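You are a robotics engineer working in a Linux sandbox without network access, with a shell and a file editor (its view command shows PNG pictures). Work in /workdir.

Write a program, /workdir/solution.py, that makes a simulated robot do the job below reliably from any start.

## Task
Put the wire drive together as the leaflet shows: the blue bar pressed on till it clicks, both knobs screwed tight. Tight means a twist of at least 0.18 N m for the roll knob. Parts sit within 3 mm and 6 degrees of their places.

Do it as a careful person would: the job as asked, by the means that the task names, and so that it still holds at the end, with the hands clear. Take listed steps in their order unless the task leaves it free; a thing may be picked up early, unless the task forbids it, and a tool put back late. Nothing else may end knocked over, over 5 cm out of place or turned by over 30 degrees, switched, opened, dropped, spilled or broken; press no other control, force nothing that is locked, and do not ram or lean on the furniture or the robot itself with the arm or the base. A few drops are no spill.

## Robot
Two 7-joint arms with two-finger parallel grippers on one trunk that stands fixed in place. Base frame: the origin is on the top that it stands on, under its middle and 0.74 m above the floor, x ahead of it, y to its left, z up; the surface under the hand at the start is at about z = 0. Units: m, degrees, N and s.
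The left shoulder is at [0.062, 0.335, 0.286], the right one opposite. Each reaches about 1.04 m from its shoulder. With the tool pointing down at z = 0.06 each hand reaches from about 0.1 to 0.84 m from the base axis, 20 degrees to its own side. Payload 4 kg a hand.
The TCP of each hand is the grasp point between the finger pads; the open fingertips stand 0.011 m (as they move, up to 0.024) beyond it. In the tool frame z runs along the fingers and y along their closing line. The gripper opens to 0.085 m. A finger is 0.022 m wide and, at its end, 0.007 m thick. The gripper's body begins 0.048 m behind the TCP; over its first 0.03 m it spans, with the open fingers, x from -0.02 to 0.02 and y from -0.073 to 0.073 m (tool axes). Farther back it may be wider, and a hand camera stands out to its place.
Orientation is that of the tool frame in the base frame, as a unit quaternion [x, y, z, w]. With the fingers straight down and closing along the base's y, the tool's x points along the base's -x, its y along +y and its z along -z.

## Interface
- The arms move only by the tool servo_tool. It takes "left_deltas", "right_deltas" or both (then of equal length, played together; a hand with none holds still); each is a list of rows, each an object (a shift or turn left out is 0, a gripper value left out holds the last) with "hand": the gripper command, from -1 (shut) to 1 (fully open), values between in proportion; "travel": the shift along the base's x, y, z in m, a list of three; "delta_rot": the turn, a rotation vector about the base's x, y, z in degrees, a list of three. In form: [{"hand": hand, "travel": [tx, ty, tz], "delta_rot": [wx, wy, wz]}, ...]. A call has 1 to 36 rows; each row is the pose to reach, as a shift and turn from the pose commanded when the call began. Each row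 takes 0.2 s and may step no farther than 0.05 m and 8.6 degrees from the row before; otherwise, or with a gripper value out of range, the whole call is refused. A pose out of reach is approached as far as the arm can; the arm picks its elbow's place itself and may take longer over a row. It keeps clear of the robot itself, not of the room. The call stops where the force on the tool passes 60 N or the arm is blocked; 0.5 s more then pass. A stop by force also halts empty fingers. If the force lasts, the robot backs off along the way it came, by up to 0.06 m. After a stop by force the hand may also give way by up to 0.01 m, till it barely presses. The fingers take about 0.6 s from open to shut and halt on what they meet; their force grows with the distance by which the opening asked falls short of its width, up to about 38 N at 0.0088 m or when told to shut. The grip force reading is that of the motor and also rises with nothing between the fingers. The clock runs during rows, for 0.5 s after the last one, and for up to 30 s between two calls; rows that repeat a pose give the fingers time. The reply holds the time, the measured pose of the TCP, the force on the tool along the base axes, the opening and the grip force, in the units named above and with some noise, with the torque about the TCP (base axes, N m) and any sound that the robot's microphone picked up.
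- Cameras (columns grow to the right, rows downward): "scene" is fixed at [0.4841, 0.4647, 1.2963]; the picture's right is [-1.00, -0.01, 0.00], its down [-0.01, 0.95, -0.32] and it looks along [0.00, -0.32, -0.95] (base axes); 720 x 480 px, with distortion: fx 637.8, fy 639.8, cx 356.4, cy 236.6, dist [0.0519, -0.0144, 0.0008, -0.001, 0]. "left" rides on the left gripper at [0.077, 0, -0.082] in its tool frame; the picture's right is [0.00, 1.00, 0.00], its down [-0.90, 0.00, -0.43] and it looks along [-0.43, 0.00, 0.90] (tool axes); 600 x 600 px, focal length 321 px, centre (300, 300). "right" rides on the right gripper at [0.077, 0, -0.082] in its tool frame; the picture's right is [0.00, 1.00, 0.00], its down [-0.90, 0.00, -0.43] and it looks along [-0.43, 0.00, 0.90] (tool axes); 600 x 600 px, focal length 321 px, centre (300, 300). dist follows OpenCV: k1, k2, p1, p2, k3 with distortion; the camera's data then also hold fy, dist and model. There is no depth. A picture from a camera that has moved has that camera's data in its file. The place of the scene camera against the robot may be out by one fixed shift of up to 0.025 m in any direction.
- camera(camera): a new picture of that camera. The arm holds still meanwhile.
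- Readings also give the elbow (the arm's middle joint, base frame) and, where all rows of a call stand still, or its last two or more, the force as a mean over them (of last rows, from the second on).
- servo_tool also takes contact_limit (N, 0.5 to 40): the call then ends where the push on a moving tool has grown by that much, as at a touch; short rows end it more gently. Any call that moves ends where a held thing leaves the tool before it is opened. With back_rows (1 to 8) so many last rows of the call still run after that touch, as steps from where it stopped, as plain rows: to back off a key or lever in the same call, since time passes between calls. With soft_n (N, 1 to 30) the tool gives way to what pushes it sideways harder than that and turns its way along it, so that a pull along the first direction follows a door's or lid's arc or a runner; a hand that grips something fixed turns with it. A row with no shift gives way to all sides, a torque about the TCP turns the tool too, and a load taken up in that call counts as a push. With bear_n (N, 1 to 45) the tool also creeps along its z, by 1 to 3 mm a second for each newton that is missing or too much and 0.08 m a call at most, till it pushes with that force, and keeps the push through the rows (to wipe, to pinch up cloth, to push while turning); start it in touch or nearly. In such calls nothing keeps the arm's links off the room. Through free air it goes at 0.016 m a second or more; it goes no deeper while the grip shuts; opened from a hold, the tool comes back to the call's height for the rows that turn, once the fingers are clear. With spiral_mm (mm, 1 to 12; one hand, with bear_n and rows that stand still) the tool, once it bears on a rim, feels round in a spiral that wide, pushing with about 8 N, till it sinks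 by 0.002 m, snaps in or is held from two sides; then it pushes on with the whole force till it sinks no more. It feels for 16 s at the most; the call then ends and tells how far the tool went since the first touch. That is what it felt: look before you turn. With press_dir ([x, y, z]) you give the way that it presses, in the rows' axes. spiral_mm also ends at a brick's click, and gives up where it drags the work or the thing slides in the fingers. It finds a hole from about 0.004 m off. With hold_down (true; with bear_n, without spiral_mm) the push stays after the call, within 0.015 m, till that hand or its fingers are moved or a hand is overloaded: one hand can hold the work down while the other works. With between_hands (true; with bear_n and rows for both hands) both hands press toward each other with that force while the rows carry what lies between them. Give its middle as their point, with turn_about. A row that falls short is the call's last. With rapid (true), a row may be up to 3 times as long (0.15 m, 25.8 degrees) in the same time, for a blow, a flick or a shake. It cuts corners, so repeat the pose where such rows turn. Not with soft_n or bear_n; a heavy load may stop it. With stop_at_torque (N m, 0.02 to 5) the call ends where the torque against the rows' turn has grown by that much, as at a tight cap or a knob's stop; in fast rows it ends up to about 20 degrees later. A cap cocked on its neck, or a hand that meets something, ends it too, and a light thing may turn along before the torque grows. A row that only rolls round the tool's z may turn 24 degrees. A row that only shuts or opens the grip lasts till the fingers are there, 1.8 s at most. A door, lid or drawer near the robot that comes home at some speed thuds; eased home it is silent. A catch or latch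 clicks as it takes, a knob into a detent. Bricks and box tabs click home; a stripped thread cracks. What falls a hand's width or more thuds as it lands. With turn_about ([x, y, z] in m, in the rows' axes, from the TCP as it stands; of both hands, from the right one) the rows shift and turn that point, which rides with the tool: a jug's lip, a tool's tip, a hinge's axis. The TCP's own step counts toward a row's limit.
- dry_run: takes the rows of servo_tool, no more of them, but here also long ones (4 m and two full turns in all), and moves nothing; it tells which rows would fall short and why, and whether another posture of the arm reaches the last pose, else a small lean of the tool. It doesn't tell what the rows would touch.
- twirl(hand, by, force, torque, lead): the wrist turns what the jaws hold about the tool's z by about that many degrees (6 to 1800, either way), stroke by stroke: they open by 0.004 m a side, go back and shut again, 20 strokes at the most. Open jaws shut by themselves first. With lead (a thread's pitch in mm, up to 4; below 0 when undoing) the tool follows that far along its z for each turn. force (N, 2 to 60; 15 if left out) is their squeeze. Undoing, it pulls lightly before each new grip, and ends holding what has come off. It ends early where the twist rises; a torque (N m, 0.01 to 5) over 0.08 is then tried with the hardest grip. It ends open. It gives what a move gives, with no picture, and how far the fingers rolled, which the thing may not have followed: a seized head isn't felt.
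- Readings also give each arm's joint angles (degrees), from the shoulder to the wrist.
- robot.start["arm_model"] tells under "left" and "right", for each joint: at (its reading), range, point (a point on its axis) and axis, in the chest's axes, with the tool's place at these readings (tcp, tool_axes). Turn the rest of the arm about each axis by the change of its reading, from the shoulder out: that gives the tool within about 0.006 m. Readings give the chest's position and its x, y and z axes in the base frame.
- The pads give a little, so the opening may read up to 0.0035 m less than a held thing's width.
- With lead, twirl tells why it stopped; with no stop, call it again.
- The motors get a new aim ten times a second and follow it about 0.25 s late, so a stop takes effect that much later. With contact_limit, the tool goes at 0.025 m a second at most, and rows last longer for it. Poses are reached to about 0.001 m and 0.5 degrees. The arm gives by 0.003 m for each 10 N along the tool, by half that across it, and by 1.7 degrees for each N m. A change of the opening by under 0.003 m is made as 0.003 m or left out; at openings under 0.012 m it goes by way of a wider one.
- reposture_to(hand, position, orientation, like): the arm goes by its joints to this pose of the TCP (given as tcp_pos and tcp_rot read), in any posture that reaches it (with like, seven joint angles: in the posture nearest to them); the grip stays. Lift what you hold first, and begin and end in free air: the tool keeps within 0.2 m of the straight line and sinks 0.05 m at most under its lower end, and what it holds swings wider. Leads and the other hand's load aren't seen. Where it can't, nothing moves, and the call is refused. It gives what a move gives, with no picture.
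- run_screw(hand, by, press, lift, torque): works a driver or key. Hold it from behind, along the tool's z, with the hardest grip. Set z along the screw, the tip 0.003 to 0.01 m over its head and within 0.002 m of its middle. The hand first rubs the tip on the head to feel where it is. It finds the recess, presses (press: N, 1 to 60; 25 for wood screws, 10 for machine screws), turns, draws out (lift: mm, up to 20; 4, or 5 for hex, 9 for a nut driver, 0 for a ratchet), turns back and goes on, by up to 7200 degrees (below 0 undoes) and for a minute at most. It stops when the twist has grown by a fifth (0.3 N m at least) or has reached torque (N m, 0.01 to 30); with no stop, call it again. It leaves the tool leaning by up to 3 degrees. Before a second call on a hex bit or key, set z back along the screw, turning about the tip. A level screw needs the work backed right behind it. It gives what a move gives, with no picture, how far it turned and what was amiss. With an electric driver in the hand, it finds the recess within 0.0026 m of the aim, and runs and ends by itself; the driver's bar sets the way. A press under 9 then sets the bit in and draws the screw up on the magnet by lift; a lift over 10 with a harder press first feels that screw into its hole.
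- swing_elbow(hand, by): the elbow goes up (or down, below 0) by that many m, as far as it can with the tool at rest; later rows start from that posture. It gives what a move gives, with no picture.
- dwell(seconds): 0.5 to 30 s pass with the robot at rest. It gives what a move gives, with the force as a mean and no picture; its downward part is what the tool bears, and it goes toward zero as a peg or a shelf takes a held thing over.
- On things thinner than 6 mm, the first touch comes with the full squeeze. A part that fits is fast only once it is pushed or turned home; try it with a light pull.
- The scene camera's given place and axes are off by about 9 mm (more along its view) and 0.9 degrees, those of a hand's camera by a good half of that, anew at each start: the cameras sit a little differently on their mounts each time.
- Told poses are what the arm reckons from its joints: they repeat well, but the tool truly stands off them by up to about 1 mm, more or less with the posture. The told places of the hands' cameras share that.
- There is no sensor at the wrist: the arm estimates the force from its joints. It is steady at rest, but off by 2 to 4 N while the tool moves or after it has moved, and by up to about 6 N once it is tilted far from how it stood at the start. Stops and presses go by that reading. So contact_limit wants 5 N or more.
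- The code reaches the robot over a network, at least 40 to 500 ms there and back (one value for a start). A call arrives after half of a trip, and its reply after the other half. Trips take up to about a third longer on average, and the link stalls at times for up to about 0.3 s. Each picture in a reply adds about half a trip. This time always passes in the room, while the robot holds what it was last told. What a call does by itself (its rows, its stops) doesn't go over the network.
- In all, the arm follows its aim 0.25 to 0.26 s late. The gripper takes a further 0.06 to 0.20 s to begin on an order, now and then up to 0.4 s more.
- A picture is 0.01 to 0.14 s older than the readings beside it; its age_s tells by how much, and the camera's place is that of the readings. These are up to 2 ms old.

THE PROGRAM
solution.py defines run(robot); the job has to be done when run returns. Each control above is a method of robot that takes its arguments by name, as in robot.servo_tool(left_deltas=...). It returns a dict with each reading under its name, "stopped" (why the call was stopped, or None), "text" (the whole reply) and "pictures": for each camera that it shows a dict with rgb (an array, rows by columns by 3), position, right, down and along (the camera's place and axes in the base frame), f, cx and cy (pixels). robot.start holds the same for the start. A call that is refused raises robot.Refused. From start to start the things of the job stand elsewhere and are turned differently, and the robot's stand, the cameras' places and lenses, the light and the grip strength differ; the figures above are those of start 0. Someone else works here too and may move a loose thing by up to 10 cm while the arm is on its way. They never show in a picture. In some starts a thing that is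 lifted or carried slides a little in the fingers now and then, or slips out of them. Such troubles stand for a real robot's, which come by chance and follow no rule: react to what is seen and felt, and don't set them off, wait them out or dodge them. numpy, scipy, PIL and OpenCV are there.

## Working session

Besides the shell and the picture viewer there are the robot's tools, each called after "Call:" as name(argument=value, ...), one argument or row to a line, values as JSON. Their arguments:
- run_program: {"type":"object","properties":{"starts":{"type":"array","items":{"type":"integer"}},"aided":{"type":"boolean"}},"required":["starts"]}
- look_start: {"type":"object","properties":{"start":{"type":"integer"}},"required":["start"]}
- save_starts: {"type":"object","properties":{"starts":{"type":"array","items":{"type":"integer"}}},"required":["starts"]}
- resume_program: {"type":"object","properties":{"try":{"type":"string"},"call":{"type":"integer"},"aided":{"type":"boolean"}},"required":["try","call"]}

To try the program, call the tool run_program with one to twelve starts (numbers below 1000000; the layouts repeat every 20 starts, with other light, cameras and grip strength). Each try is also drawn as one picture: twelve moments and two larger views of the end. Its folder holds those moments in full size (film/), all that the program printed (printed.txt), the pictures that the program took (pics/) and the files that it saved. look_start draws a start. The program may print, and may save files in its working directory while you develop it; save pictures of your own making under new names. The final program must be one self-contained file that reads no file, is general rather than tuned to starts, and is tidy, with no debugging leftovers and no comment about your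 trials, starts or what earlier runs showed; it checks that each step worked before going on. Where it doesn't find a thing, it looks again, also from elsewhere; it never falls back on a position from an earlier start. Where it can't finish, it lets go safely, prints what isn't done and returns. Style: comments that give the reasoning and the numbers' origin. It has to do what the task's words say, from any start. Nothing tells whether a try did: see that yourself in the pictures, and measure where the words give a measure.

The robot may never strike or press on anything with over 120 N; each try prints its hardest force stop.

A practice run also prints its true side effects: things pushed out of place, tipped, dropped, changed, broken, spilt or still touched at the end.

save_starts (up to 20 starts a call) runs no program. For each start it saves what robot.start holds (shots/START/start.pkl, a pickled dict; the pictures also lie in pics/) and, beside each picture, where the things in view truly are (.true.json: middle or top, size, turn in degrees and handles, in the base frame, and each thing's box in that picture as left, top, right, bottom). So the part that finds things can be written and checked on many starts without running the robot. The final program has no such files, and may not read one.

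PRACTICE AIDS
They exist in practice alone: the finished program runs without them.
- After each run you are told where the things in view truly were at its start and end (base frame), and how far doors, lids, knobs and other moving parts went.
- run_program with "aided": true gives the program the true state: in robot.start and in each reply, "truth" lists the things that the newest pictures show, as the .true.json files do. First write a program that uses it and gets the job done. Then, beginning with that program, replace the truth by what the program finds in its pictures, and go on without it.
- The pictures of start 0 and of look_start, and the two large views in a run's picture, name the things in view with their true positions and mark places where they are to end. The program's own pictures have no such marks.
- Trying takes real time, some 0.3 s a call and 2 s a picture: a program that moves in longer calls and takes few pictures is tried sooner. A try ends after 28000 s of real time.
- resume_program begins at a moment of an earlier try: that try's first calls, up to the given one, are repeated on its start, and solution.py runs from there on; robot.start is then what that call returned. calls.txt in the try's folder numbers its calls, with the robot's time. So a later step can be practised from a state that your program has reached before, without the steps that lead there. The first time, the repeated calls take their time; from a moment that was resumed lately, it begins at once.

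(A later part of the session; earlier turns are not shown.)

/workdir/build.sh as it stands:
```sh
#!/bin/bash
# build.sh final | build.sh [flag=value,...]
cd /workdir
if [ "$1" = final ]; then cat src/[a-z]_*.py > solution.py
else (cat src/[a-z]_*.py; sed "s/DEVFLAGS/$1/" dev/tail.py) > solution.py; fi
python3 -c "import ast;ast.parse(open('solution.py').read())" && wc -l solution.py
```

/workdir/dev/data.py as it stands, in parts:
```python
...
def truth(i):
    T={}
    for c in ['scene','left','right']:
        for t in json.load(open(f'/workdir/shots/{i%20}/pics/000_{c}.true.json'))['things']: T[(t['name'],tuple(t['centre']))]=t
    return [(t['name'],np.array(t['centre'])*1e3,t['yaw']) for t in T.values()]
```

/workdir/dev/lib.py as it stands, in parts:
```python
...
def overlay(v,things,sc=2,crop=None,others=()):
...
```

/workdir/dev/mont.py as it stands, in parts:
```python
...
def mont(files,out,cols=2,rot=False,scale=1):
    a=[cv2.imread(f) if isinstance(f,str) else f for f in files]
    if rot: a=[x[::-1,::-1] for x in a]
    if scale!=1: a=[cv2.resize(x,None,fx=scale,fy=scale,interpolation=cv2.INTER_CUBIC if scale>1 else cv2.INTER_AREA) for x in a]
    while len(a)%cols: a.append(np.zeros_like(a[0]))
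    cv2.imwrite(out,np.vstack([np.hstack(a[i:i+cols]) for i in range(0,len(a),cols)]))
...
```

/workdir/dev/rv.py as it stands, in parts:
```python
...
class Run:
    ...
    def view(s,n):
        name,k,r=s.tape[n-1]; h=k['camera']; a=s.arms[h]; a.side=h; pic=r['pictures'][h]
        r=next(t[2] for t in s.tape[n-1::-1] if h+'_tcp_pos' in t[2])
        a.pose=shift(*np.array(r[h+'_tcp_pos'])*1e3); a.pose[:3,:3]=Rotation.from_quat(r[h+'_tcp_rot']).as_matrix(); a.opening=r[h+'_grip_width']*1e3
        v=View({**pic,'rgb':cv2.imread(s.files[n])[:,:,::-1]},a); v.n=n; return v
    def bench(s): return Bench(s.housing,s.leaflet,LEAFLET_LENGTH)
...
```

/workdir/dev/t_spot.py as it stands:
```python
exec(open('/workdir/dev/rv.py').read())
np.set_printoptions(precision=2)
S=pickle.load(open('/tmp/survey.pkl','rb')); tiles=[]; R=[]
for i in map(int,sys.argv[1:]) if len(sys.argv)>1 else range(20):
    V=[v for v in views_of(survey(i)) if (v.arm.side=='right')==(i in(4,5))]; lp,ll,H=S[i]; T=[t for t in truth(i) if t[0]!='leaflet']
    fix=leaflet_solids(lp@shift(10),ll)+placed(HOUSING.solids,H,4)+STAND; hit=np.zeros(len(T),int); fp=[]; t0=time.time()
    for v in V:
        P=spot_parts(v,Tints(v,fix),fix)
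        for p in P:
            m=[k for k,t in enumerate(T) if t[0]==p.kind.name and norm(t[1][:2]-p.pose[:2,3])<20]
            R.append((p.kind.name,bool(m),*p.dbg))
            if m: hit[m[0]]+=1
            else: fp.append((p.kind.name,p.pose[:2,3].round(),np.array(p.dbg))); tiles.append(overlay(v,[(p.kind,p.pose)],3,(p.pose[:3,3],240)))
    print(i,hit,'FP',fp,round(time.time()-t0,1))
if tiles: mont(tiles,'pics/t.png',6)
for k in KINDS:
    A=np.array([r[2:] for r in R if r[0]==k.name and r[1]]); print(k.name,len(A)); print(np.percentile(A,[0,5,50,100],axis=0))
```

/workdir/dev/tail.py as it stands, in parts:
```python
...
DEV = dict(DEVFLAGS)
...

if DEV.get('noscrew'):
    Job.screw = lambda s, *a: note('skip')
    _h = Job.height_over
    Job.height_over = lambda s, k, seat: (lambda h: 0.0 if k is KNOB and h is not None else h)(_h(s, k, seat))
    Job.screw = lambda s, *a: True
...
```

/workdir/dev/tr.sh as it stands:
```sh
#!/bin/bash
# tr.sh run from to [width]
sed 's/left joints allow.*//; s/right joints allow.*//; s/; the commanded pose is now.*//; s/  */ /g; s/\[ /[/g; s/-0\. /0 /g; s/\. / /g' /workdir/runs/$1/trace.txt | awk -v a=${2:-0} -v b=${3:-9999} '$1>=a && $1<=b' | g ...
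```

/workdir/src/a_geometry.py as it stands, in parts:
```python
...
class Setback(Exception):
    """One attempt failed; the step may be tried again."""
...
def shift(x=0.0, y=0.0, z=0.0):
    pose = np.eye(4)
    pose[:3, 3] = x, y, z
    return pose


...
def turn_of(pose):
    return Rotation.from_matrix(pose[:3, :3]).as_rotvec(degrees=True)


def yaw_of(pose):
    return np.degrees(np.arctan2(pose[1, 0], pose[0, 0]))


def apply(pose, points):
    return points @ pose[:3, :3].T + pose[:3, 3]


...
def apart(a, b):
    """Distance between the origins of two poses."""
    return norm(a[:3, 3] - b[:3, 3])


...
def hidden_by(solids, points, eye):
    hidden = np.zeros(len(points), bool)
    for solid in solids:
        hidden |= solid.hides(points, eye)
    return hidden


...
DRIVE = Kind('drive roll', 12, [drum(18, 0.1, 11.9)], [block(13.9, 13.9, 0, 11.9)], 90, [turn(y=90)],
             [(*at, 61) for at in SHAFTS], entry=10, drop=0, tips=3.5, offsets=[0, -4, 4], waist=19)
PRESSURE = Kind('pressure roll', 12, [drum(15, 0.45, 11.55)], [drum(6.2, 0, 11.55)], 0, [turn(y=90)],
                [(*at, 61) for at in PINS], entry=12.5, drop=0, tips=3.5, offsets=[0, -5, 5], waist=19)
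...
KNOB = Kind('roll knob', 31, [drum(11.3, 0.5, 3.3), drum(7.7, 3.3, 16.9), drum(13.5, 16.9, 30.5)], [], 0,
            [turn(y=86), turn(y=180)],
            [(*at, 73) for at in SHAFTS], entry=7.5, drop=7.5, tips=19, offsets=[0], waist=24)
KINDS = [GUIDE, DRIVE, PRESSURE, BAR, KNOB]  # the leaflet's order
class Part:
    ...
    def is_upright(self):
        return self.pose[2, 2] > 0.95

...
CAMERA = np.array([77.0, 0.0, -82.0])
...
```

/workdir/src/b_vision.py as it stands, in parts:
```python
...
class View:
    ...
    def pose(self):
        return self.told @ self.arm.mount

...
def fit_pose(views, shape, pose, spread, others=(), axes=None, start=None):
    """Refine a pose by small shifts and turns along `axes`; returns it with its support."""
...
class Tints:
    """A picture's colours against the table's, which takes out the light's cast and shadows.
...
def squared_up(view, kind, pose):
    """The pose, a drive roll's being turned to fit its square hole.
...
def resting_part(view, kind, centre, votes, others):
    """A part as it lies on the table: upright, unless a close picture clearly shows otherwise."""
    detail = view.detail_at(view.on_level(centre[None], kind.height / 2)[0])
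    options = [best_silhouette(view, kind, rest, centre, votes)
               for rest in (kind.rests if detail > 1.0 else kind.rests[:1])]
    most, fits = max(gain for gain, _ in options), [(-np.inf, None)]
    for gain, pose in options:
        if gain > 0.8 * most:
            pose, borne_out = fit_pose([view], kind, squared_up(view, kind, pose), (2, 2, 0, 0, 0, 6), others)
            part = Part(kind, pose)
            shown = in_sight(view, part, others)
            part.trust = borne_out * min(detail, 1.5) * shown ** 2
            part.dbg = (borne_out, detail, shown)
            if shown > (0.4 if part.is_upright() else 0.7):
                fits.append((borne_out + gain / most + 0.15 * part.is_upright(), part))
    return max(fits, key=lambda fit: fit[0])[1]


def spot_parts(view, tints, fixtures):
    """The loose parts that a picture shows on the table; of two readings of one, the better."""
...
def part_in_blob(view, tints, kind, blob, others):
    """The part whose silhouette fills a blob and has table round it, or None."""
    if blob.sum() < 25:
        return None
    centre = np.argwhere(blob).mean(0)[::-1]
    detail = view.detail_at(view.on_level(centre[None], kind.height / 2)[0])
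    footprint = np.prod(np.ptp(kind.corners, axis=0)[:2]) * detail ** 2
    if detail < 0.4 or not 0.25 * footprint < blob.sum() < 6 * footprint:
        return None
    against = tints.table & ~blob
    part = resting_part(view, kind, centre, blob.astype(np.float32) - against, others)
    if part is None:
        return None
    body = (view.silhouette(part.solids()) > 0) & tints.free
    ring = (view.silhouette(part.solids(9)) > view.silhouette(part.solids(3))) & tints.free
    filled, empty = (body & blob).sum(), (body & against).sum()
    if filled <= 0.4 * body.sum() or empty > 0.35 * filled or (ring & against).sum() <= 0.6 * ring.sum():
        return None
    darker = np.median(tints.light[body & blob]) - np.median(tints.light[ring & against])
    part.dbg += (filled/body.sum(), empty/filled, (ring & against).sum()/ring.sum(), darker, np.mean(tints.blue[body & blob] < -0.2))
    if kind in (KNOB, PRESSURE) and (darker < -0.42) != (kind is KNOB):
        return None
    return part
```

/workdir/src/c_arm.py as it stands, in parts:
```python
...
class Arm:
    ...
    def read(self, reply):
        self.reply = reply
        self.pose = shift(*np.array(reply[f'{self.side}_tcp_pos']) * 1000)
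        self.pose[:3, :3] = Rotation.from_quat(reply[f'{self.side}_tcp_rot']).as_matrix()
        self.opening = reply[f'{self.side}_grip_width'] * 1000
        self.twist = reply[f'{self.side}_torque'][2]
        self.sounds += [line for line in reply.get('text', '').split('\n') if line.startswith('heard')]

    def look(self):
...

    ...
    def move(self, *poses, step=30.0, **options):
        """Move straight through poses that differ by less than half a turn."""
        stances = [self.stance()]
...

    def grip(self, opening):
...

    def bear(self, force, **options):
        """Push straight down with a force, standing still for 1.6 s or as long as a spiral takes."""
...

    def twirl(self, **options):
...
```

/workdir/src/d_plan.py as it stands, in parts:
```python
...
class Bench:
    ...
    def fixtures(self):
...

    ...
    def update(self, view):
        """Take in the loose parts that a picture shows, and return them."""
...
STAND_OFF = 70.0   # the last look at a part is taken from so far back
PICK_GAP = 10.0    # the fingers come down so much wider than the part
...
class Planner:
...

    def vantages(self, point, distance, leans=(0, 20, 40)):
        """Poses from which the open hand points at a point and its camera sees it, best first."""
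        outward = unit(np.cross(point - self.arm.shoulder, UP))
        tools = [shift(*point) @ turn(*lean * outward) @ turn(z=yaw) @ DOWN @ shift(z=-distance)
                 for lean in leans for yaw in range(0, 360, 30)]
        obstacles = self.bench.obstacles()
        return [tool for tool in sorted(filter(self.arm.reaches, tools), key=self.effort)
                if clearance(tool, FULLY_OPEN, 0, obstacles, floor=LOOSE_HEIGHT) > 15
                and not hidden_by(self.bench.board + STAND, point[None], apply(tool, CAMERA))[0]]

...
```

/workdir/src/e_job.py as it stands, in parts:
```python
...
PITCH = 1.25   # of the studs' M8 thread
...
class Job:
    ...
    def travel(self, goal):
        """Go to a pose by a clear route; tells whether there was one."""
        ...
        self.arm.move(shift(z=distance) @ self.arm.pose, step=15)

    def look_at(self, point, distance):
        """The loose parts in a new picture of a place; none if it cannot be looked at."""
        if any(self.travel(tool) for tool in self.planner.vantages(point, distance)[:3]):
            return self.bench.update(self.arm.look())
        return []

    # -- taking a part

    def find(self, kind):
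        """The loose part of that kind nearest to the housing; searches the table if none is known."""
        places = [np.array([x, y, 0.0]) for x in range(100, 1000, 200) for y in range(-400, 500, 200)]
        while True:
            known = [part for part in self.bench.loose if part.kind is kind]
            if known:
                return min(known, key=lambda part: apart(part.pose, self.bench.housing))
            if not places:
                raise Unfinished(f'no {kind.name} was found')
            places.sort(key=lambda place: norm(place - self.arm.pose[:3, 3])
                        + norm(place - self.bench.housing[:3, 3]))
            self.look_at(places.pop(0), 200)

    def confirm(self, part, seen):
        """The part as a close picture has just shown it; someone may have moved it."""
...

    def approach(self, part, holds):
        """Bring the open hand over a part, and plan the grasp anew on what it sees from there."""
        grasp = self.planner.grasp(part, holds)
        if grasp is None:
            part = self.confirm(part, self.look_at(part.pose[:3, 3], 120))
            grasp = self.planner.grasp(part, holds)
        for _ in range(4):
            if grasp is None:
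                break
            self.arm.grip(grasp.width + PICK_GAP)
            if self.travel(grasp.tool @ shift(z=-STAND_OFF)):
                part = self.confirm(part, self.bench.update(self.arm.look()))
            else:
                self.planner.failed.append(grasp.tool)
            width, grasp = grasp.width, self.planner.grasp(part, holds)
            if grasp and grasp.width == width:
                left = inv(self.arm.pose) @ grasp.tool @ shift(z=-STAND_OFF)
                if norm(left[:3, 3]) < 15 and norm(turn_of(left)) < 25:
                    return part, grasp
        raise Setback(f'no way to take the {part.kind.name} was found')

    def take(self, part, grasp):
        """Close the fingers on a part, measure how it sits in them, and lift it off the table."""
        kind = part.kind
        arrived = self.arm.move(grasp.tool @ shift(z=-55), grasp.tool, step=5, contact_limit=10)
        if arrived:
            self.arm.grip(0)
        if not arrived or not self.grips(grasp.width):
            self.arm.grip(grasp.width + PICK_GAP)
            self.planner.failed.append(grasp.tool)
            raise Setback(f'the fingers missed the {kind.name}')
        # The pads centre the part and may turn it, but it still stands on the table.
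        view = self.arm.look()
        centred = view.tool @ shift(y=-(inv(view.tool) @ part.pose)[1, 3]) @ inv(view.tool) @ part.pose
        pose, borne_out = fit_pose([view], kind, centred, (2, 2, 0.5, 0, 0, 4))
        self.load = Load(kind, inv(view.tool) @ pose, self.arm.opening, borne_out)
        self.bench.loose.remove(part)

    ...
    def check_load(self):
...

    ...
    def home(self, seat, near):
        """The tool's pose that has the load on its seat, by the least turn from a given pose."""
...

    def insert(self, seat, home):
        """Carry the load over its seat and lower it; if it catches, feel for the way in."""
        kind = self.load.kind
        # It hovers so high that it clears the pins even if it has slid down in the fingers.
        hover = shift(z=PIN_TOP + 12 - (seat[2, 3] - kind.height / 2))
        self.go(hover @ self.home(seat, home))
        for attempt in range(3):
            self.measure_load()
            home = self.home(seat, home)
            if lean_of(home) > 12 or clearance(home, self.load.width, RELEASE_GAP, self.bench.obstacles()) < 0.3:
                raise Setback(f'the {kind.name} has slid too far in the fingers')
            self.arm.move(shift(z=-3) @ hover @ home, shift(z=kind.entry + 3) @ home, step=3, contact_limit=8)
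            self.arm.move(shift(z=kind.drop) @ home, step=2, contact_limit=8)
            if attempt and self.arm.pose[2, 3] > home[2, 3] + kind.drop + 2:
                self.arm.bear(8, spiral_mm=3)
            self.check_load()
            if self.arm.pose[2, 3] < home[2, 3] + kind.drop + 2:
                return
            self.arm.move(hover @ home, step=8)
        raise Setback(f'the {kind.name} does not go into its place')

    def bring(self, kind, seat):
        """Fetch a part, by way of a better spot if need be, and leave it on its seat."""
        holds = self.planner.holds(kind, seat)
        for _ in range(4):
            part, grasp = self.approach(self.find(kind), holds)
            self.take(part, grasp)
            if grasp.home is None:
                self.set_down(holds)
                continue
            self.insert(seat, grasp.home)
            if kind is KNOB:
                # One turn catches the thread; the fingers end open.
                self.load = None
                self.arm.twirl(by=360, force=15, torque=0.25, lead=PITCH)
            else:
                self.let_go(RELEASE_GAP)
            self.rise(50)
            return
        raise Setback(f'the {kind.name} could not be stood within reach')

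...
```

```bash
cd /workdir && python3 - <<'EOF'
def sub(path, old, new):
    s=open(path).read(); assert s.count(old)==1,(path,old,s.count(old)); open(path,'w').write(s.replace(old,new))
sub('src/b_vision.py',"if shown > (0.4 if part.is_upright() else 0.7):","if borne_out > 0.55 and shown > (0.4 if part.is_upright() else 0.7):")
sub('src/b_vision.py',"empty > 0.35 * filled or","empty > 0.6 * filled or")
sub('src/b_vision.py',"    if kind in (KNOB, PRESSURE) and (darker < -0.42) != (kind is KNOB):","    if kind is KNOB and darker > -0.3 or kind is PRESSURE and darker < -0.55:")
EOF
cat > dev/t_spot2.py <<'EOF'
exec(open('/workdir/dev/rv.py').read())
np.set_printoptions(precision=2)
tiles=[]; R=[]
for d in sys.argv[1:]:
    r=Run(d); st=int(d.split('start')[1]); T=[t for t in truth(st) if t[0]!='leaflet']; b=r.bench(); fix=b.fixtures(); seenat=[]
    for n in r.files:
        if n<r.close[0]: continue
        v=r.view(n)
        if any(apart(v.tool,t)<3 and norm(turn_of(inv(t)@v.tool))<3 for t in seenat): continue
        seenat.append(v.tool)
        for p in spot_parts(v,Tints(v,fix),fix):
            m=[t for t in T if t[0]==p.kind.name and norm(t[1][:2]-p.pose[:2,3])<20]
            if m and p.is_upright():
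                per=p.kind.period; e=((yaw_of(p.pose)-m[0][2]+per/2)%per-per/2) if per else 0
                R.append((p.kind.name,*p.dbg,*(p.pose[:2,3]-m[0][1][:2]),e))
                if abs(e)>5 or norm(R[-1][-3:-1])>5: print('  off',n,p.kind.name,np.array(R[-1][1:]))
            else:
                print(d,n,p.kind.name,p.pose[:3,3].round(),round(yaw_of(p.pose)),np.array(p.dbg[:3]))
                if not p.is_upright() or p.kind is not DRIVE: tiles.append(overlay(v,[(p.kind,p.pose)],3,(p.pose[:3,3],300)))
if tiles: mont(tiles,'pics/t.png',5)
for k in KINDS:
    A=np.array([r[1:] for r in R if r[0]==k.name]); print(k.name,len(A)); print(np.percentile(A,[0,50,100],axis=0))
EOF
python3 dev/t_spot.py | grep -v "^ *\[" | cut -c1-150 | head -20 & python3 dev/t_spot2.py 017_start0 017_start12 > /tmp/o2.txt; wait; cat /tmp/o2.txt
```

```text
0 [2 3 1 3 2 1 2 3] FP [] 3.0
1 [1 2 2 3 3 3 3 1] FP [] 2.6
2 [3 3 2 3 3 3 3 1] FP [] 3.1
3 [3 3 3 3 3 3 2 2] FP [] 2.6
4 [2 3 3 1 2 0 2 3] FP [] 2.4
5 [2 1 2 1 2 1 3 2] FP [] 2.3
6 [3 2 2 3 2 3 3 3] FP [] 3.3
7 [3 3 1 2 3 2 1 2] FP [] 2.4
8 [3 3 2 1 1 3 2 2] FP [] 2.6
9 [3 2 3 3 3 2 2 1] FP [] 2.7
10 [3 3 3 3 3 3 2 2] FP [] 2.6
11 [3 2 1 2 3 2 3 3] FP [] 2.8
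12 [2 1 2 3 3 2 3 2] FP [] 2.8
13 [3 3 2 1 3 3 3 2] FP [('pressure roll', array([ 305., -171.]), array([0.92, 0.55, 1.  , 0.78, 0.24, 1.  , 0.33, 0.  ]))] 2.8
14 [3 3 2 2 3 3 3 2] FP [] 2.7
15 [1 1 3 2 1 1 1 2] FP [('drive roll', array([721., 107.]), array([ 1.  ,  0.54,  1.  ,  0.85,  0.01,  1.  , -0.14,  0.99])), ('pressure roll', array
16 [3 0 3 3 2 3 2 2] FP [] 2.5
17 [3 3 3 2 2 2 3 2] FP [] 2.6
18 [3 3 3 2 1 3 3 2] FP [] 2.8
19 [3 3 2 2 2 3 1 2] FP [] 2.6
  off 31 wire guide [  0.66   1.     0.62   0.42   0.14   1.    -0.91   1.     0.31  -4.31 -74.64]
017_start0 47 wire guide [ 300. -124.   13.] 60 [0.96 1.67 1.  ]
017_start0 50 wire guide [ 300. -125.   13.] 60 [0.92 1.66 1.  ]
017_start0 53 wire guide [ 300. -126.   13.] 61 [0.73 2.45 0.5 ]
017_start0 91 drive roll [ 300. -123.    6.] -10 [0.96 1.64 1.  ]
017_start0 94 drive roll [ 300. -123.    6.] -11 [0.96 1.66 1.  ]
017_start0 97 drive roll [ 300. -123.    6.] -10 [0.94 2.43 0.83]
017_start0 120 drive roll [ 300. -124.    6.] 26 [0.99 1.67 1.  ]
017_start0 123 drive roll [ 300. -124.    6.] 27 [0.97 1.66 1.  ]
017_start0 126 drive roll [ 299. -124.    6.] 27 [0.85 2.43 0.85]
017_start0 145 drive roll [ 300. -125.    6.] -8 [0.99 1.64 1.  ]
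  off 145 keeper bar [ 0.68  1.3   0.5   0.88  0.    0.95 -0.32  0.    0.87  7.79 -0.84]
017_start0 148 drive roll [ 300. -124.    6.] -8 [0.94 1.67 1.  ]
017_start0 151 drive roll [ 299. -125.    6.] -8 [0.93 2.44 0.9 ]
017_start0 174 drive roll [ 300. -125.    6.] 17 [0.99 1.65 1.  ]
017_start0 177 drive roll [ 300. -125.    6.] 17 [0.98 1.66 1.  ]
017_start0 180 drive roll [ 300. -125.    6.] 17 [0.91 2.42 0.83]
017_start0 194 drive roll [497.  70.   6.] 8 [1.   0.99 0.5 ]
  off 198 keeper bar [ 0.63  1.53  0.62  0.7   0.2   1.   -0.14  0.    0.83 13.18 -0.83]
017_start0 202 drive roll [498.  69.   6.] 7 [1.   1.31 0.54]
  off 205 keeper bar [ 0.65  1.48  0.62  0.71  0.17  1.   -0.19  0.    0.62 12.24 -0.87]
017_start0 205 drive roll [498.  69.   6.] 7 [1.   1.59 0.42]
  off 226 keeper bar [ 0.62  1.47  0.56  0.67  0.25  0.98 -0.4   0.    1.13 15.66 -0.71]
017_start0 226 drive roll [497.  69.   6.] 8 [1.   1.6  0.42]
  off 254 keeper bar [ 0.66  1.51  0.75  0.69  0.22  0.99 -0.14  0.    1.08 14.4  -0.85]
017_start0 254 drive roll [498.  69.   6.] 7 [1.   1.6  0.42]
017_start12 67 drive roll [ 174. -175.    6.] 20 [0.96 1.67 1.  ]
017_start12 77 drive roll [ 173. -177.    6.] 21 [1.   0.78 0.67]
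017_start12 80 drive roll [ 174. -176.    6.] 20 [0.94 1.72 1.  ]
017_start12 83 drive roll [ 175. -177.    6.] 20 [0.86 2.56 0.83]
wire guide 12
[[  0.63   0.78   0.5    0.42   0.01   1.    -0.91   0.63  -1.88  -4.31 -74.64]
 [  0.95   1.09   1.     0.76   0.03   1.    -0.43   0.96  -1.4   -1.24  -0.42]
 [  1.     2.41   1.     0.9    0.14   1.    -0.18   1.     0.31   0.05   1.87]]
drive roll 34
[[ 0.81  0.61  0.62  0.66  0.    1.   -0.72  0.82 -2.06 -1.76 -2.18]
 [ 0.97  1.12  1.    0.96  0.    1.   -0.28  0.96 -0.8  -0.32 -0.17]
 [ 1.    2.42  1.    0.99  0.39  1.    0.27  1.    0.48  0.84  0.93]]
pressure roll 58
[[ 0.7   0.7   0.52  0.6   0.05  0.86 -0.18  0.   -1.66 -1.68  0.  ]
 [ 0.93  1.1   1.    0.75  0.28  1.    0.08  0.   -0.9  -0.55  0.  ]
 [ 1.    2.29  1.    0.94  0.59  1.    0.48  0.    0.19  2.32  0.  ]]
keeper bar 28
[[ 0.62  0.61  0.5   0.43  0.    0.95 -0.67  0.   -3.38 -1.01 -1.04]
 [ 0.87  1.28  0.91  0.84  0.    1.   -0.32  0.   -0.63  0.06 -0.73]
 [ 1.    1.76  1.    0.93  0.25  1.   -0.14  0.    1.13 15.66  0.92]]
roll knob 33
[[ 0.64  0.67  0.77  0.69  0.08  1.   -1.31  0.   -1.54 -2.78  0.  ]
 [ 0.86  1.11  1.    0.83  0.15  1.   -0.79  0.   -0.39 -0.63  0.  ]
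 [ 0.94  2.37  1.    0.91  0.32  1.   -0.42  0.    0.23  1.7   0.  ]]
```

```bash
cd /workdir && cat > dev/sub.py <<'EOF'
def sub(path, old, new):
    path='/workdir/'+path; s=open(path).read(); assert s.count(old)==1,(path,old,s.count(old)); open(path,'w').write(s.replace(old,new))
def swap(path, start, end, new):
    """replace from the line holding `start` up to (not including) `end`"""
    path='/workdir/'+path; s=open(path).read(); assert s.count(start)==1,(start,s.count(start)); i=s.index(start); j=s.index(end,i+len(start)) if end else len(s); open(path,'w').write(s[:i]+new+s[j:])
EOF
python3 - <<'EOF'
import sys; sys.path.insert(0,'dev')
from sub import *
sub('src/b_vision.py','''    filled, empty = (body & blob).sum(), (body & against).sum()
    if filled <= 0.4 * body.sum() or empty > 0.6 * filled or (ring & against).sum() <= 0.6 * ring.sum():
''','''    if (body & blob).sum() <= 0.4 * body.sum() or (ring & against).sum() <= 0.6 * ring.sum():
''')
sub('src/b_vision.py',"    part.dbg += (filled/body.sum(), empty/filled, (ring & against).sum()/ring.sum(), darker, np.mean(tints.blue[body & blob] < -0.2))\n","")
sub('src/d_plan.py','''    def vantages(self, point, distance, leans=(0, 20, 40)):
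        """Poses from which the open hand points at a point and its camera sees it, best first."""
''','''    def sees(self, tool, part):
        """Whether nothing that stands fast hides much of a part from the camera."""
        return hidden_by(self.bench.fixtures(), apply(part.pose, part.kind.corners), apply(tool, CAMERA)).mean() < 0.2

    def vantages(self, point, distance, leans=(0, 20, 40)):
        """Poses from which the open hand points at a point and its camera sees it, best first."""
''')
swap('src/e_job.py','    def look_at(','    # -- taking a part','''    def look_at(self, point, distance, part=None):
        """The loose parts in a new picture of a place; none if it cannot be looked at."""
        tools = self.planner.vantages(point, distance)
        tools.sort(key=lambda tool: part is not None and not self.planner.sees(tool, part))
        if any(self.travel(tool) for tool in tools[:3]):
            return self.bench.update(self.arm.look())
        return []

''')
sub('src/e_job.py','''        while True:
            known =''','''        while True:
            known =''')
swap('src/e_job.py','    def approach(','    def take(','''    def approach(self, part, holds):
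        """Bring the open hand over a part, and plan the grasp anew on what it sees on the way."""
        is_confirmed = False
        for _ in range(6):
            grasp = self.planner.grasp(part, holds)
            stand_off = grasp and grasp.tool @ shift(z=-STAND_OFF)
            if not is_confirmed and not (grasp and self.planner.sees(stand_off, part)):
                part, is_confirmed = self.confirm(part, self.look_at(part.pose[:3, 3], 90, part)), True
                continue
            if grasp is None:
                break
            self.arm.grip(grasp.width + PICK_GAP)
            left = inv(self.arm.pose) @ stand_off
            if is_confirmed and norm(left[:3, 3]) < 15 and norm(turn_of(left)) < 25:
                return part, grasp
            if not self.travel(stand_off):
                self.planner.failed.append(grasp.tool)
            elif self.planner.sees(stand_off, part):
                part, is_confirmed = self.confirm(part, self.bench.update(self.arm.look())), True
            else:
                return part, grasp
        raise Setback(f'no way to take the {part.kind.name} was found')

''')
sub('src/e_job.py',"fit_pose([view], kind, centred, (2, 2, 0.5, 0, 0, 4))","fit_pose([view], kind, squared_up(view, kind, centred), (2, 2, 0.2, 0, 0, 4))")
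sub('src/e_job.py','''            self.arm.move(shift(z=kind.drop) @ home, step=2, contact_limit=8)
            if attempt and self.arm.pose[2, 3] > home[2, 3] + kind.drop + 2:
                self.arm.bear(8, spiral_mm=3)
            self.check_load()
            if self.arm.pose[2, 3] < home[2, 3] + kind.drop + 2:
                return
''','''            self.arm.move(shift(z=kind.drop) @ home, step=2, contact_limit=8)
            # Once it is half way in it is caught, and finds the rest better without the fingers.
            caught = home[2, 3] + max((kind.entry + kind.drop) / 2, kind.drop + 2)
            if attempt and self.arm.pose[2, 3] > caught:
                self.arm.bear(8, spiral_mm=3)
            self.check_load()
            if self.arm.pose[2, 3] < caught:
                return
''')
sub('src/e_job.py','''                # One turn catches the thread; the fingers end open.
                self.load = None
                self.arm.twirl(by=360, force=15, torque=0.25, lead=PITCH)''','''                # Five turns bring it nearly home; the fingers end open.
                self.load = None
                self.arm.twirl(by=1800, force=15, torque=0.25, lead=PITCH)''')
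sub('dev/tail.py',"if DEV.get('noscrew'):\n","if DEV.get('noscrew'):\n    _tw = Arm.twirl\n    Arm.twirl = lambda s, **k: _tw(s, **{**k, 'by': 120})\n")
EOF
python3 dev/t_spot.py | grep -v "^ *\[" | cut -c1-150 | head -20 | grep -v "FP \[\]" & python3 dev/t_spot2.py 017_start0 017_start12 | grep -v "drive roll \[" | head -20; wait; ./build.sh
```

```text
13 [3 3 2 1 3 3 3 2] FP [('pressure roll', array([ 305., -171.]), array([0.92, 0.55, 1.  ]))] 2.4
15 [1 1 3 2 1 1 1 2] FP [('drive roll', array([721., 107.]), array([1.  , 0.54, 1.  ])), ('pressure roll', array([683.,  -0.]), array([0.98, 0.54, 1. 
  off 31 wire guide [  0.66   1.     0.62   0.31  -4.31 -74.64]
017_start0 47 wire guide [ 300. -124.   13.] 60 [0.96 1.67 1.  ]
017_start0 50 wire guide [ 300. -125.   13.] 60 [0.92 1.66 1.  ]
017_start0 53 wire guide [ 300. -126.   13.] 61 [0.73 2.45 0.5 ]
  off 145 keeper bar [ 0.68  1.3   0.5   0.87  7.79 -0.84]
  off 198 keeper bar [ 0.63  1.53  0.62  0.83 13.18 -0.83]
  off 205 keeper bar [ 0.65  1.48  0.62  0.62 12.24 -0.87]
  off 226 keeper bar [ 0.62  1.47  0.56  1.13 15.66 -0.71]
  off 254 keeper bar [ 0.66  1.51  0.75  1.08 14.4  -0.85]
wire guide 12
[[  0.63   0.78   0.5   -1.88  -4.31 -74.64]
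 [  0.95   1.09   1.    -1.4   -1.24  -0.42]
 [  1.     2.41   1.     0.31   0.05   1.87]]
drive roll 35
[[ 0.58  0.61  0.58 -2.06 -1.76 -2.18]
 [ 0.97  1.11  1.   -0.8  -0.14 -0.17]
 [ 1.    2.42  1.   10.43  1.82  5.19]]
pressure roll 62
[[ 0.7   0.7   0.52 -2.97 -1.68  0.  ]
 [ 0.93  1.09  1.   -0.87 -0.54  0.  ]
1631 solution.py
```

Call:
run_program(
  starts=[12,0,4,7],
)

```text
start 12: the program ran to its end; ended at 897 s after 317 calls; force stops 0; side effects: none; picture: runs/018_start12/film.png
truly, at the start (base frame, m): drive roll middle [0.667, -0.066, 0.006], turned -155.0 degrees; pressure roll middle [0.738, -0.049, 0.006], turned -52.0 degrees; drive roll middle [0.32, 0.085, 0.006], turned 102.0 degrees; pressure roll middle [0.448, 0.096, 0.006], turned 26.0 degrees; wire guide middle [0.692, 0.032, 0.013], turned 40.0 degrees; roll knob middle [0.738, -0.216, 0.016], turned 150.0 degrees; roll knob middle [0.369, -0.039, 0.016], turned -54.0 degrees; keeper bar middle [0.226, 0.121, 0.008], turned -89.0 degrees; leaflet middle [0.465, -0.267, 0.133], turned 176.0 degrees
truly, at the end (base frame, m): drive roll middle [0.496, 0.019, 0.067], turned -93.0 degrees; pressure roll middle [0.496, -0.015, 0.067], turned -75.0 degrees; drive roll middle [0.564, 0.019, 0.067], turned 89.0 degrees; pressure roll middle [0.564, -0.016, 0.067], turned 25.0 degrees; wire guide middle [0.53, 0.0, 0.071], turned 0.0 degrees; roll knob middle [0.496, 0.019, 0.088], turned 168.0 degrees; roll knob middle [0.564, 0.019, 0.088], turned 156.0 degrees; keeper bar middle [0.53, -0.016, 0.082], turned 0.0 degrees; leaflet middle [0.465, -0.267, 0.133], turned 176.0 degrees
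317 calls, 969 s; []

start 0: the program ran to its end; ended at 766 s after 357 calls; force stops 0; side effects: none; picture: runs/018_start0/film.png
truly, at the start (base frame, m): drive roll middle [0.586, -0.111, 0.006], turned 59.0 degrees; pressure roll middle [0.393, 0.044, 0.006], turned -6.0 degrees; drive roll middle [0.267, 0.137, 0.006], turned 83.0 degrees; pressure roll middle [0.36, 0.1, 0.006], turned -108.0 degrees; wire guide middle [0.643, -0.129, 0.013], turned -128.0 degrees; roll knob middle [0.705, -0.105, 0.016], turned -89.0 degrees; roll knob middle [0.291, 0.031, 0.016], turned -168.0 degrees; keeper bar middle [0.38, -0.04, 0.008], turned 81.0 degrees; leaflet middle [0.592, -0.31, 0.133], turned 173.0 degrees
truly, at the end (base frame, m): drive roll middle [0.564, 0.019, 0.067], turned 88.0 degrees; pressure roll middle [0.564, -0.016, 0.067], turned -24.0 degrees; drive roll middle [0.496, 0.019, 0.067], turned 90.0 degrees; pressure roll middle [0.496, -0.016, 0.067], turned -108.0 degrees; wire guide middle [0.53, 0.0, 0.071], turned 180.0 degrees; roll knob middle [0.564, 0.019, 0.088], turned 177.0 degrees; roll knob middle [0.385, 0.022, 0.016], turned 50.0 degrees; keeper bar middle [0.53, -0.016, 0.082], turned -180.0 degrees; leaflet middle [0.592, -0.31, 0.133], turned 173.0 degrees
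Not done: the roll knob could not be fitted
357 calls, 899 s; ['the fingers missed the drive roll', 'the drive roll slipped out', 'the pressure roll slipped out', 'the roll knob slipped out', 'no way to take the roll knob was found', 'Unfinished the roll knob could not be fitted']

start 4: the program ran to its end; ended at 316 s after 172 calls; force stops 0; side effects: none; picture: runs/018_start4/film.png
truly, at the start (base frame, m): drive roll middle [0.239, 0.116, 0.006], turned -47.0 degrees; pressure roll middle [0.38, -0.053, 0.006], turned -76.0 degrees; drive roll middle [0.492, -0.076, 0.006], turned -14.0 degrees; pressure roll middle [0.153, -0.104, 0.006], turned -166.0 degrees; wire guide middle [0.316, 0.049, 0.013], turned -52.0 degrees; roll knob middle [0.071, 0.095, 0.016], turned 103.0 degrees; roll knob middle [0.358, -0.152, 0.016], turned 146.0 degrees; keeper bar middle [0.382, -0.333, 0.008], turned -2.0 degrees; leaflet middle [0.491, 0.166, 0.133], turned -46.0 degrees
truly, at the end (base frame, m): drive roll middle [0.224, -0.039, 0.067], turned -44.0 degrees; pressure roll middle [0.249, -0.014, 0.067], turned -30.0 degrees; drive roll middle [0.272, -0.087, 0.067], turned -45.0 degrees; pressure roll middle [0.297, -0.063, 0.067], turned 173.0 degrees; wire guide middle [0.262, -0.05, 0.071], turned -44.0 degrees; roll knob middle [0.071, 0.095, 0.016], turned 103.0 degrees; roll knob middle [0.224, -0.039, 0.093], turned -118.0 degrees; keeper bar middle [0.273, -0.039, 0.082], turned 135.0 degrees; leaflet middle [0.491, 0.166, 0.133], turned -46.0 degrees
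Not done: the roll knob could not be fitted
172 calls, 351 s; ['there is no clear way', 'Unfinished the roll knob could not be fitted']

start 7: the program ran to its end; ended at 685 s after 231 calls; force stops 0; side effects: none; picture: runs/018_start7/film.png
truly, at the start (base frame, m): drive roll middle [0.445, 0.105, 0.006], turned 55.0 degrees; pressure roll middle [0.529, 0.114, 0.006], turned -16.0 degrees; drive roll middle [0.184, -0.058, 0.006], turned -158.0 degrees; pressure roll middle [0.651, -0.04, 0.006], turned 95.0 degrees; wire guide middle [0.637, 0.092, 0.013], turned 39.0 degrees; roll knob middle [0.654, -0.101, 0.016], turned -28.0 degrees; roll knob middle [0.219, 0.012, 0.016], turned -71.0 degrees; keeper bar middle [0.342, -0.05, 0.008], turned -42.0 degrees; leaflet middle [0.57, -0.302, 0.133], turned -173.0 degrees
truly, at the end (base frame, m): drive roll middle [0.564, 0.019, 0.067], turned 88.0 degrees; pressure roll middle [0.564, -0.016, 0.067], turned -18.0 degrees; drive roll middle [0.496, 0.019, 0.067], turned 178.0 degrees; pressure roll middle [0.496, -0.016, 0.067], turned 69.0 degrees; wire guide middle [0.53, 0.0, 0.071], turned 0.0 degrees; roll knob middle [0.564, 0.019, 0.088], turned -164.0 degrees; roll knob middle [0.496, 0.019, 0.088], turned -36.0 degrees; keeper bar middle [0.53, -0.016, 0.082], turned 0.0 degrees; leaflet middle [0.57, -0.302, 0.133], turned -173.0 degrees
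231 calls, 757 s; []
```

```bash
cd /workdir; n=$(grep -m1 "install  roll knob" runs/018_start7/trace.txt | awk '{print $1}'); dev/tr.sh 018_start7 $n 999 210 | grep -v "grasp->\|update->" | head -64; echo; n=$(grep -m1 "twirl" runs/018_start4/trace.txt | awk '{print $1}'); dev/tr.sh 018_start4 $((n-3)) $((n+16)) 240
```

```text
130 fit P[529.7 -15.1 82.7 0.3 -0.1 0 ] moved [0.16, -0.04, 0.49] [0.3 -0.1 0.3] s0.83
130 height_over-> 0.99  
130 install roll knob P[563.7 19.3 88.5 0 0 -0.3] 
130 find roll knob 
130 -> <roll knob P[654 -100.8 15.5 0 0 0 ] d1.4> 
130 approach <roll knob P[654 -100.8 15.5 0 0 0 ] d1.4> 
130 resting_place-> T[371.6 -75 36.6 0 -15 180 ]  
133 follow-> True t210 T[632.9 -101.1 103.8 0.2 -14.9 -179.9] q7 -41 w36.9 F[-0.5, -0.1, -0.6] Tz-0.01 
134 resting_place-> T[371.6 -75 36.6 0 -15 180 ]  
134 -> [<roll knob P[654.2 -101.1 15.5 0 0 0 ] d1.3>, G(T[650.8 -101.1 36.6 0 -15 -180 ] w27 stage)] 
134 take <roll knob P[654.2 -101.1 15.5 0 0 0 ] d1.3> G(T[650.8 -101.1 36.6 0 -15 -180 ] w27 stage) 
135 follow-> True t215 T[650.4 -101.1 36.8 0.1 -14.9 -179.9] q7 -41 w36.9 F[-0.7, -1.2, 1.1] Tz0.03 
137 fit P[653.7 -100.4 15.6 0 0 0 ] moved [-0.5, 0.55, 0.1] [0 0 -0.] s0.91
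137 -> None L([-2.76, -0.55, 21.95] [24.1 0.2 -178.1] w26.8 s0.91) 
137 set_down 
137 resting_place-> T[371.8 -75.5 37.4 -0.1 -15.4 -179.8]  
139 follow-> True t221 T[371.7 -75.2 82.3 -0.1 -15.1 -179.9] q7 -64 w26.8 F[-2.0, -0.9, -1.7] Tz-0.02 
140 follow-> True t225 T[371.9 -75.2 36.4 -0.3 -15.4 -179.9] q7 -65 w26.8 F[-1.8, -1.4, -0.1] Tz0.08 
142 follow-> True t228 T[353.1 -75.2 103.9 -0.3 -15.5 -179.9] q7 -66 w37.2 F[0.4, -1.8, -0.5] Tz-0.07 
143 find roll knob 
143 -> <roll knob P[375.5 -75.2 15.5 0 0 0 ] d1.3> 
143 approach <roll knob P[375.5 -75.2 15.5 0 0 0 ] d1.3> 
145 follow-> True t232 T[375.8 -75 112.8 0.3 0.1 -180 ] q7 -48 w37.2 F[-0.3, -1.3, -0.9] Tz-0.15 
146 -> [<roll knob P[376.1 -74.9 15.5 0 0 0 ] d1.3>, G(T[376.1 -74.9 43 0 0 180 ] w27 direct)] 
146 take <roll knob P[376.1 -74.9 15.5 0 0 0 ] d1.3> G(T[376.1 -74.9 43 0 0 180 ] w27 direct) 
147 follow-> True t237 T[376.1 -75.1 42.4 0 -0.2 180 ] q7 -48 w37.2 F[-0.6, -1.6, -0.1] Tz-0.05 
149 fit P[376.2 -74.7 15.4 0 0 0 ] moved [0.11, 0.53, -0.08] [0 0 0.] s0.89
149 -> None L([0.03, -0.53, 27.07] [0.2 -0.5 180 ] w26.8 s0.89) 
149 insert P[563.7 19.3 88.5 0 0 -0.3] T[563.7 19.3 116 0 0 69.7] 
151 follow-> True t243 T[562.9 19.3 135.9 -0.2 0.3 69.6] q7 66 w26.8 F[-1.3, -0.2, -1.5] Tz-0.06 
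151 measure_load 
152 fit P[561.9 19.1 108.6 -0.3 -0.2 -110.4] moved [-1.31, 0.12, -0.25] [-0.1 0.1 0 ] s0.90
152 -> None L([0.38, 0.74, 27.33] [0 -0.3 180 ] w26.8 s0.89) 
153 follow-> True t245 T[564.7 19.2 125.9 0.3 -0.1 69.5] q7 66 w26.8 F[-1.6, -0.8, 0.4] Tz0.01 
154 follow-> True t247 T[564.9 19.6 123.1 -0.1 0.2 70 ] q7 66 w26.8 F[-0.8, -0.3, 0.4] Tz0.01 
155 twirl-> None t308 T[564.5 18.5 121.4 0.4 -0.2 -40 ] q7 164 w39.1 F[-0.2, -1.1, -0.2] Tz-0.04 fingers rolled: 830.0 strokes: 6 
156 follow-> True t310 T[564.2 18.4 171.3 0.5 -0.3 -40 ] q7 166 w39.1 F[-1.0, -1.1, -1.9] Tz-0.11 
157 fit P[563.7 19.5 92.8 -0.1 0.1 -0.3] moved [-0.03, 0.18, 0.34] [-0.1 0.1 0 ] s0.82
157 height_over-> 4.34  
157 screw P[563.7 19.3 88.5 0 0 -0.3] 4.34 
161 follow-> True t323 T[562.8 19.2 144.5 0.2 -0.2 -40.2] q7 -154 w36.5 F[-0.6, -0.8, -1.2] Tz-0.01 
162 follow-> True t326 T[564.3 19.3 120.2 -0.1 0.1 -39.9] q7 -153 w36.5 F[-0.5, -1.5, 1.1] Tz0.13 
163 twirl-> None t391 T[564.3 18.6 118.4 0.6 0.2 9.9] q7 118 w39.1 F[1.0, -1.4, -0.6] Tz-0.05 fingers rolled: 1030.0 strokes: 6 
164 follow-> True t393 T[564 18.7 168.2 0.6 0.2 9.9] q7 120 w39.1 F[-1.1, -1.4, -1.8] Tz0.03 
164 -> False 
165 fit P[563.6 19.5 89.1 -0.1 0.1 -0.3] moved [-0.19, 0.19, 0.59] [-0.1 0.1 0 ] s0.91
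165 height_over-> 0.59  
165 screw P[563.7 19.3 88.5 0 0 -0.3] 0.59 
168 follow-> True t396 T[563.7 19.8 141.7 -0.2 0.2 9.9] q7 120 w36.5 F[-0.5, -1.8, 0.4] Tz-0.04 
169 follow-> True t398 T[563.6 18.4 116 0.1 -0.1 9.9] q7 118 w36.5 F[-0.5, -1.3, 0.8] Tz0.05 
170 twirl-> None t436 T[564.1 19.3 115.2 0.5 0.4 118.5] q7 24 w39.5 F[-1.4, 0.2, -0.5] Tz0.0 fingers rolled: 294.0 strokes: 4 stopped: the twist at the wrist rose to the torque asked for 
170 tighten P[563.7 19.3 88.5 0 0 -0.3] 27.00 
171 follow-> True t440 T[563.6 19.7 116.9 0.2 0 -177.1] q7 -32 w39.5 F[-1.0, -0.3, -1.1] Tz-0.05 
173 follow-> True t442 T[564.3 19 117 0.1 -0.1 177.1] q7 -27 w26.8 F[0.1, -0.6, -0.2] Tz0.31 
174 follow-> True t444 T[563.5 19.2 117 0.1 -0.2 171.2] q7 -22 w26.4 F[1.2, -3.8, 0.3] Tz0.07 
175 follow-> True t445 T[564.2 19.1 117 0 -0.3 165.5] q7 -17 w26.4 F[2.2, -1.7, -1.1] Tz0.37 
176 follow-> True t446 T[563.9 19.3 117 0 -0.2 159.6] q7 -12 w26.8 F[-0.7, -1.7, -1.5] Tz0.48 
177 follow-> True t448 T[563.8 19.4 117 0.1 -0.2 153.3] q7 -7 w26.8 F[-1.1, -0.7, -0.7] Tz0.23 
178 follow-> True t449 T[563.8 19.4 117 0.2 -0.3 147.1] q7 -1 w26.8 F[-2.1, -0.9, 1.5] Tz0.21 
179 follow-> True t450 T[564 19.5 117 0.1 0.1 141.2] q7 4 w26.4 F[-1.1, -2.4, 0.6] Tz0.09 
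180 follow-> True t452 T[563.8 19.5 117 0.3 0 135.4] q7 9 w26.8 F[-0.7, -1.1, -0.7] Tz0.56 
181 follow-> True t453 T[563.7 19.6 117 0.4 0 129.3] q7 14 w26.8 F[0.2, -1.1, -0.6] Tz0.07 
182 follow-> True t454 T[563.9 19.7 117 0.3 0 123.2] q7 20 w26.8 F[-1.1, -3.5, -0.8] Tz0.12 
183 follow-> True t456 T[563.9 19.8 117 0.4 -0.1 117.3] q7 25 w26.4 F[0.0, -2.2, 0.2] Tz0.32 

155 fit P[223.5 -38.9 107.9 -0.1 0.1 -125.3] moved [-0.23, -0.38, -0.15] [-0.1 0 0 ] s0.92
155 -> None L([-0.42, 0.21, 27.83] [0.1 0.1 -59.9] w26.7 s0.91) 
156 follow-> True t243 T[224.6 -38.6 126.8 -0.1 0.1 174.3] q7 -69 w26.7 F[1.0, 1.0, 0.7] Tz0.12 
157 follow-> True t244 T[224.5 -38.8 123.5 -0.5 -0.1 174.7] q7 -69 w26.7 F[0.9, 1.4, 0.0] Tz0.07 
158 twirl-> None t308 T[223.8 -39 121.4 -0.1 0 34.8] q7 -174 w39.2 F[0.3, 0.3, 2.0] Tz-0.07 fingers rolled: 860.0 strokes: 6 
159 follow-> True t310 T[224 -39.7 170.9 -0.3 -0.3 34.8] q7 -174 w39.2 F[-0.6, 1.3, 1.2] Tz-0.04 
160 fit P[223.9 -39 92.5 -0.6 -0.1 134.6] moved [-0.04, -0.24, 0.52] [-0.3 0.4 0 ] s0.81
160 height_over-> 4.02  
160 screw P[223.9 -38.7 88.5 0 0 134.6] 4.02 
161 !! Setback there is no clear way
161 recover roll knob P[223.9 -38.7 88.5 0 0 134.6] 
162 fit P[223.9 -39 92.6 -0.5 -0.1 134.6] moved [-0.06, -0.25, 0.62] [-0.2 0.3 0 ] s0.78
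162 height_over-> 4.12  
162 -> 4.12 
162 screw P[223.9 -38.7 88.5 0 0 134.6] 4.12 
162 !! Setback there is no clear way
162 recover roll knob P[223.9 -38.7 88.5 0 0 134.6] 
163 fit P[223.9 -39 92.6 -0.4 0 134.6] moved [-0.07, -0.25, 0.65] [-0.2 0.3 0 ] s0.78
163 height_over-> 4.15  
163 -> 4.15 
163 screw P[223.9 -38.7 88.5 0 0 134.6] 4.15 
163 !! Setback there is no clear way
163 recover roll knob P[223.9 -38.7 88.5 0 0 134.6] 
164 fit P[223.9 -39 92.6 -0.4 -0.1 134.6] moved [-0.06, -0.24, 0.65] [-0.2 0.3 0 ] s0.77
164 height_over-> 4.15  
164 -> 4.15 
164 screw P[223.9 -38.7 88.5 0 0 134.6] 4.15 
164 !! Setback there is no clear way
164 recover roll knob P[223.9 -38.7 88.5 0 0 134.6] 
165 fit P[223.9 -39 92.7 -0.5 -0.1 134.6] moved [-0.05, -0.24, 0.66] [-0.2 0.3 0 ] s0.81
165 height_over-> 4.16  
165 -> 4.16 
165 screw P[223.9 -38.7 88.5 0 0 134.6] 4.16 
165 !! Setback there is no clear way
165 recover roll knob P[223.9 -38.7 88.5 0 0 134.6] 
166 fit P[223.9 -39 92.6 -0.3 0 134.6] moved [-0.05, -0.25, 0.62] [-0.1 0.2 0 ] s0.76
166 height_over-> 4.12  
166 -> 4.12 
166 screw P[223.9 -38.7 88.5 0 0 134.6] 4.12 
166 !! Setback there is no clear way
166 recover roll knob P[223.9 -38.7 88.5 0 0 134.6] 
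167 fit P[223.9 -39 92.6 -0.3 0 134.6] moved [-0.06, -0.25, 0.6] [-0.1 0.2 0 ] s0.77
167 height_over-> 4.10  
167 -> 4.10 
167 screw P[223.9 -38.7 88.5 0 0 134.6] 4.10 
167 !! Setback there is no clear way
167 recover roll knob P[223.9 -38.7 88.5 0 0 134.6] 
168 fit P[223.9 -39 92.6 -0.4 0 134.6] moved [-0.06, -0.25, 0.58] [-0.1 0.3 0 ] s0.76
168 height_over-> 4.08  
168 -> 4.08 
168 screw P[223.9 -38.7 88.5 0 0 134.6] 4.08 
168 !! Setback there is no clear way
168 recover roll knob P[223.9 -38.7 88.5 0 0 134.6] 
169 fit P[223.9 -39 92.6 -0.4 -0.1 134.6] moved [-0.05, -0.25, 0.65] [-0.2 0.3 0 ] s0.78
169 height_over-> 4.15  
169 -> 4.15 
169 screw P[223.9 -38.7 88.5 0 0 134.6] 4.15 
169 !! Setback there is no clear way
169 recover roll knob P[223.9 -38.7 88.5 0 0 134.6] 
170 fit P[223.9 -39 92.6 -0.3 0 134.6] moved [-0.07, -0.25, 0.14] [-0.1 0.2 0 ] s0.77
170 height_over-> 4.14  
170 -> 4.14 
170 screw P[223.9 -38.7 88.5 0 0 134.6] 4.14 
170 !! Setback there is no clear way
170 recover roll knob P[223.9 -38.7 88.5 0 0 134.6] 
171 fit P[223.9 -39 92.6 -0.5 -0.1 134.6] moved [-0.06, -0.24, 0.63] [-0.2 0.3 0 ] s0.76
171 height_over-> 4.13  
171 -> 4.13 
171 screw P[223.9 -38.7 88.5 0 0 134.6] 4.13 
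171 !! Setback there is no clear way
171 recover roll knob P[223.9 -38.7 88.5 0 0 134.6] 
172 fit P[223.9 -39 92.6 -0.1 0 134.6] moved [-0.08, -0.25, 0.6] [0 0.1 0 ] s0.80
172 height_over-> 4.10  
172 -> 4.10 
172 !! Unfinished the roll knob could not be fitted
```

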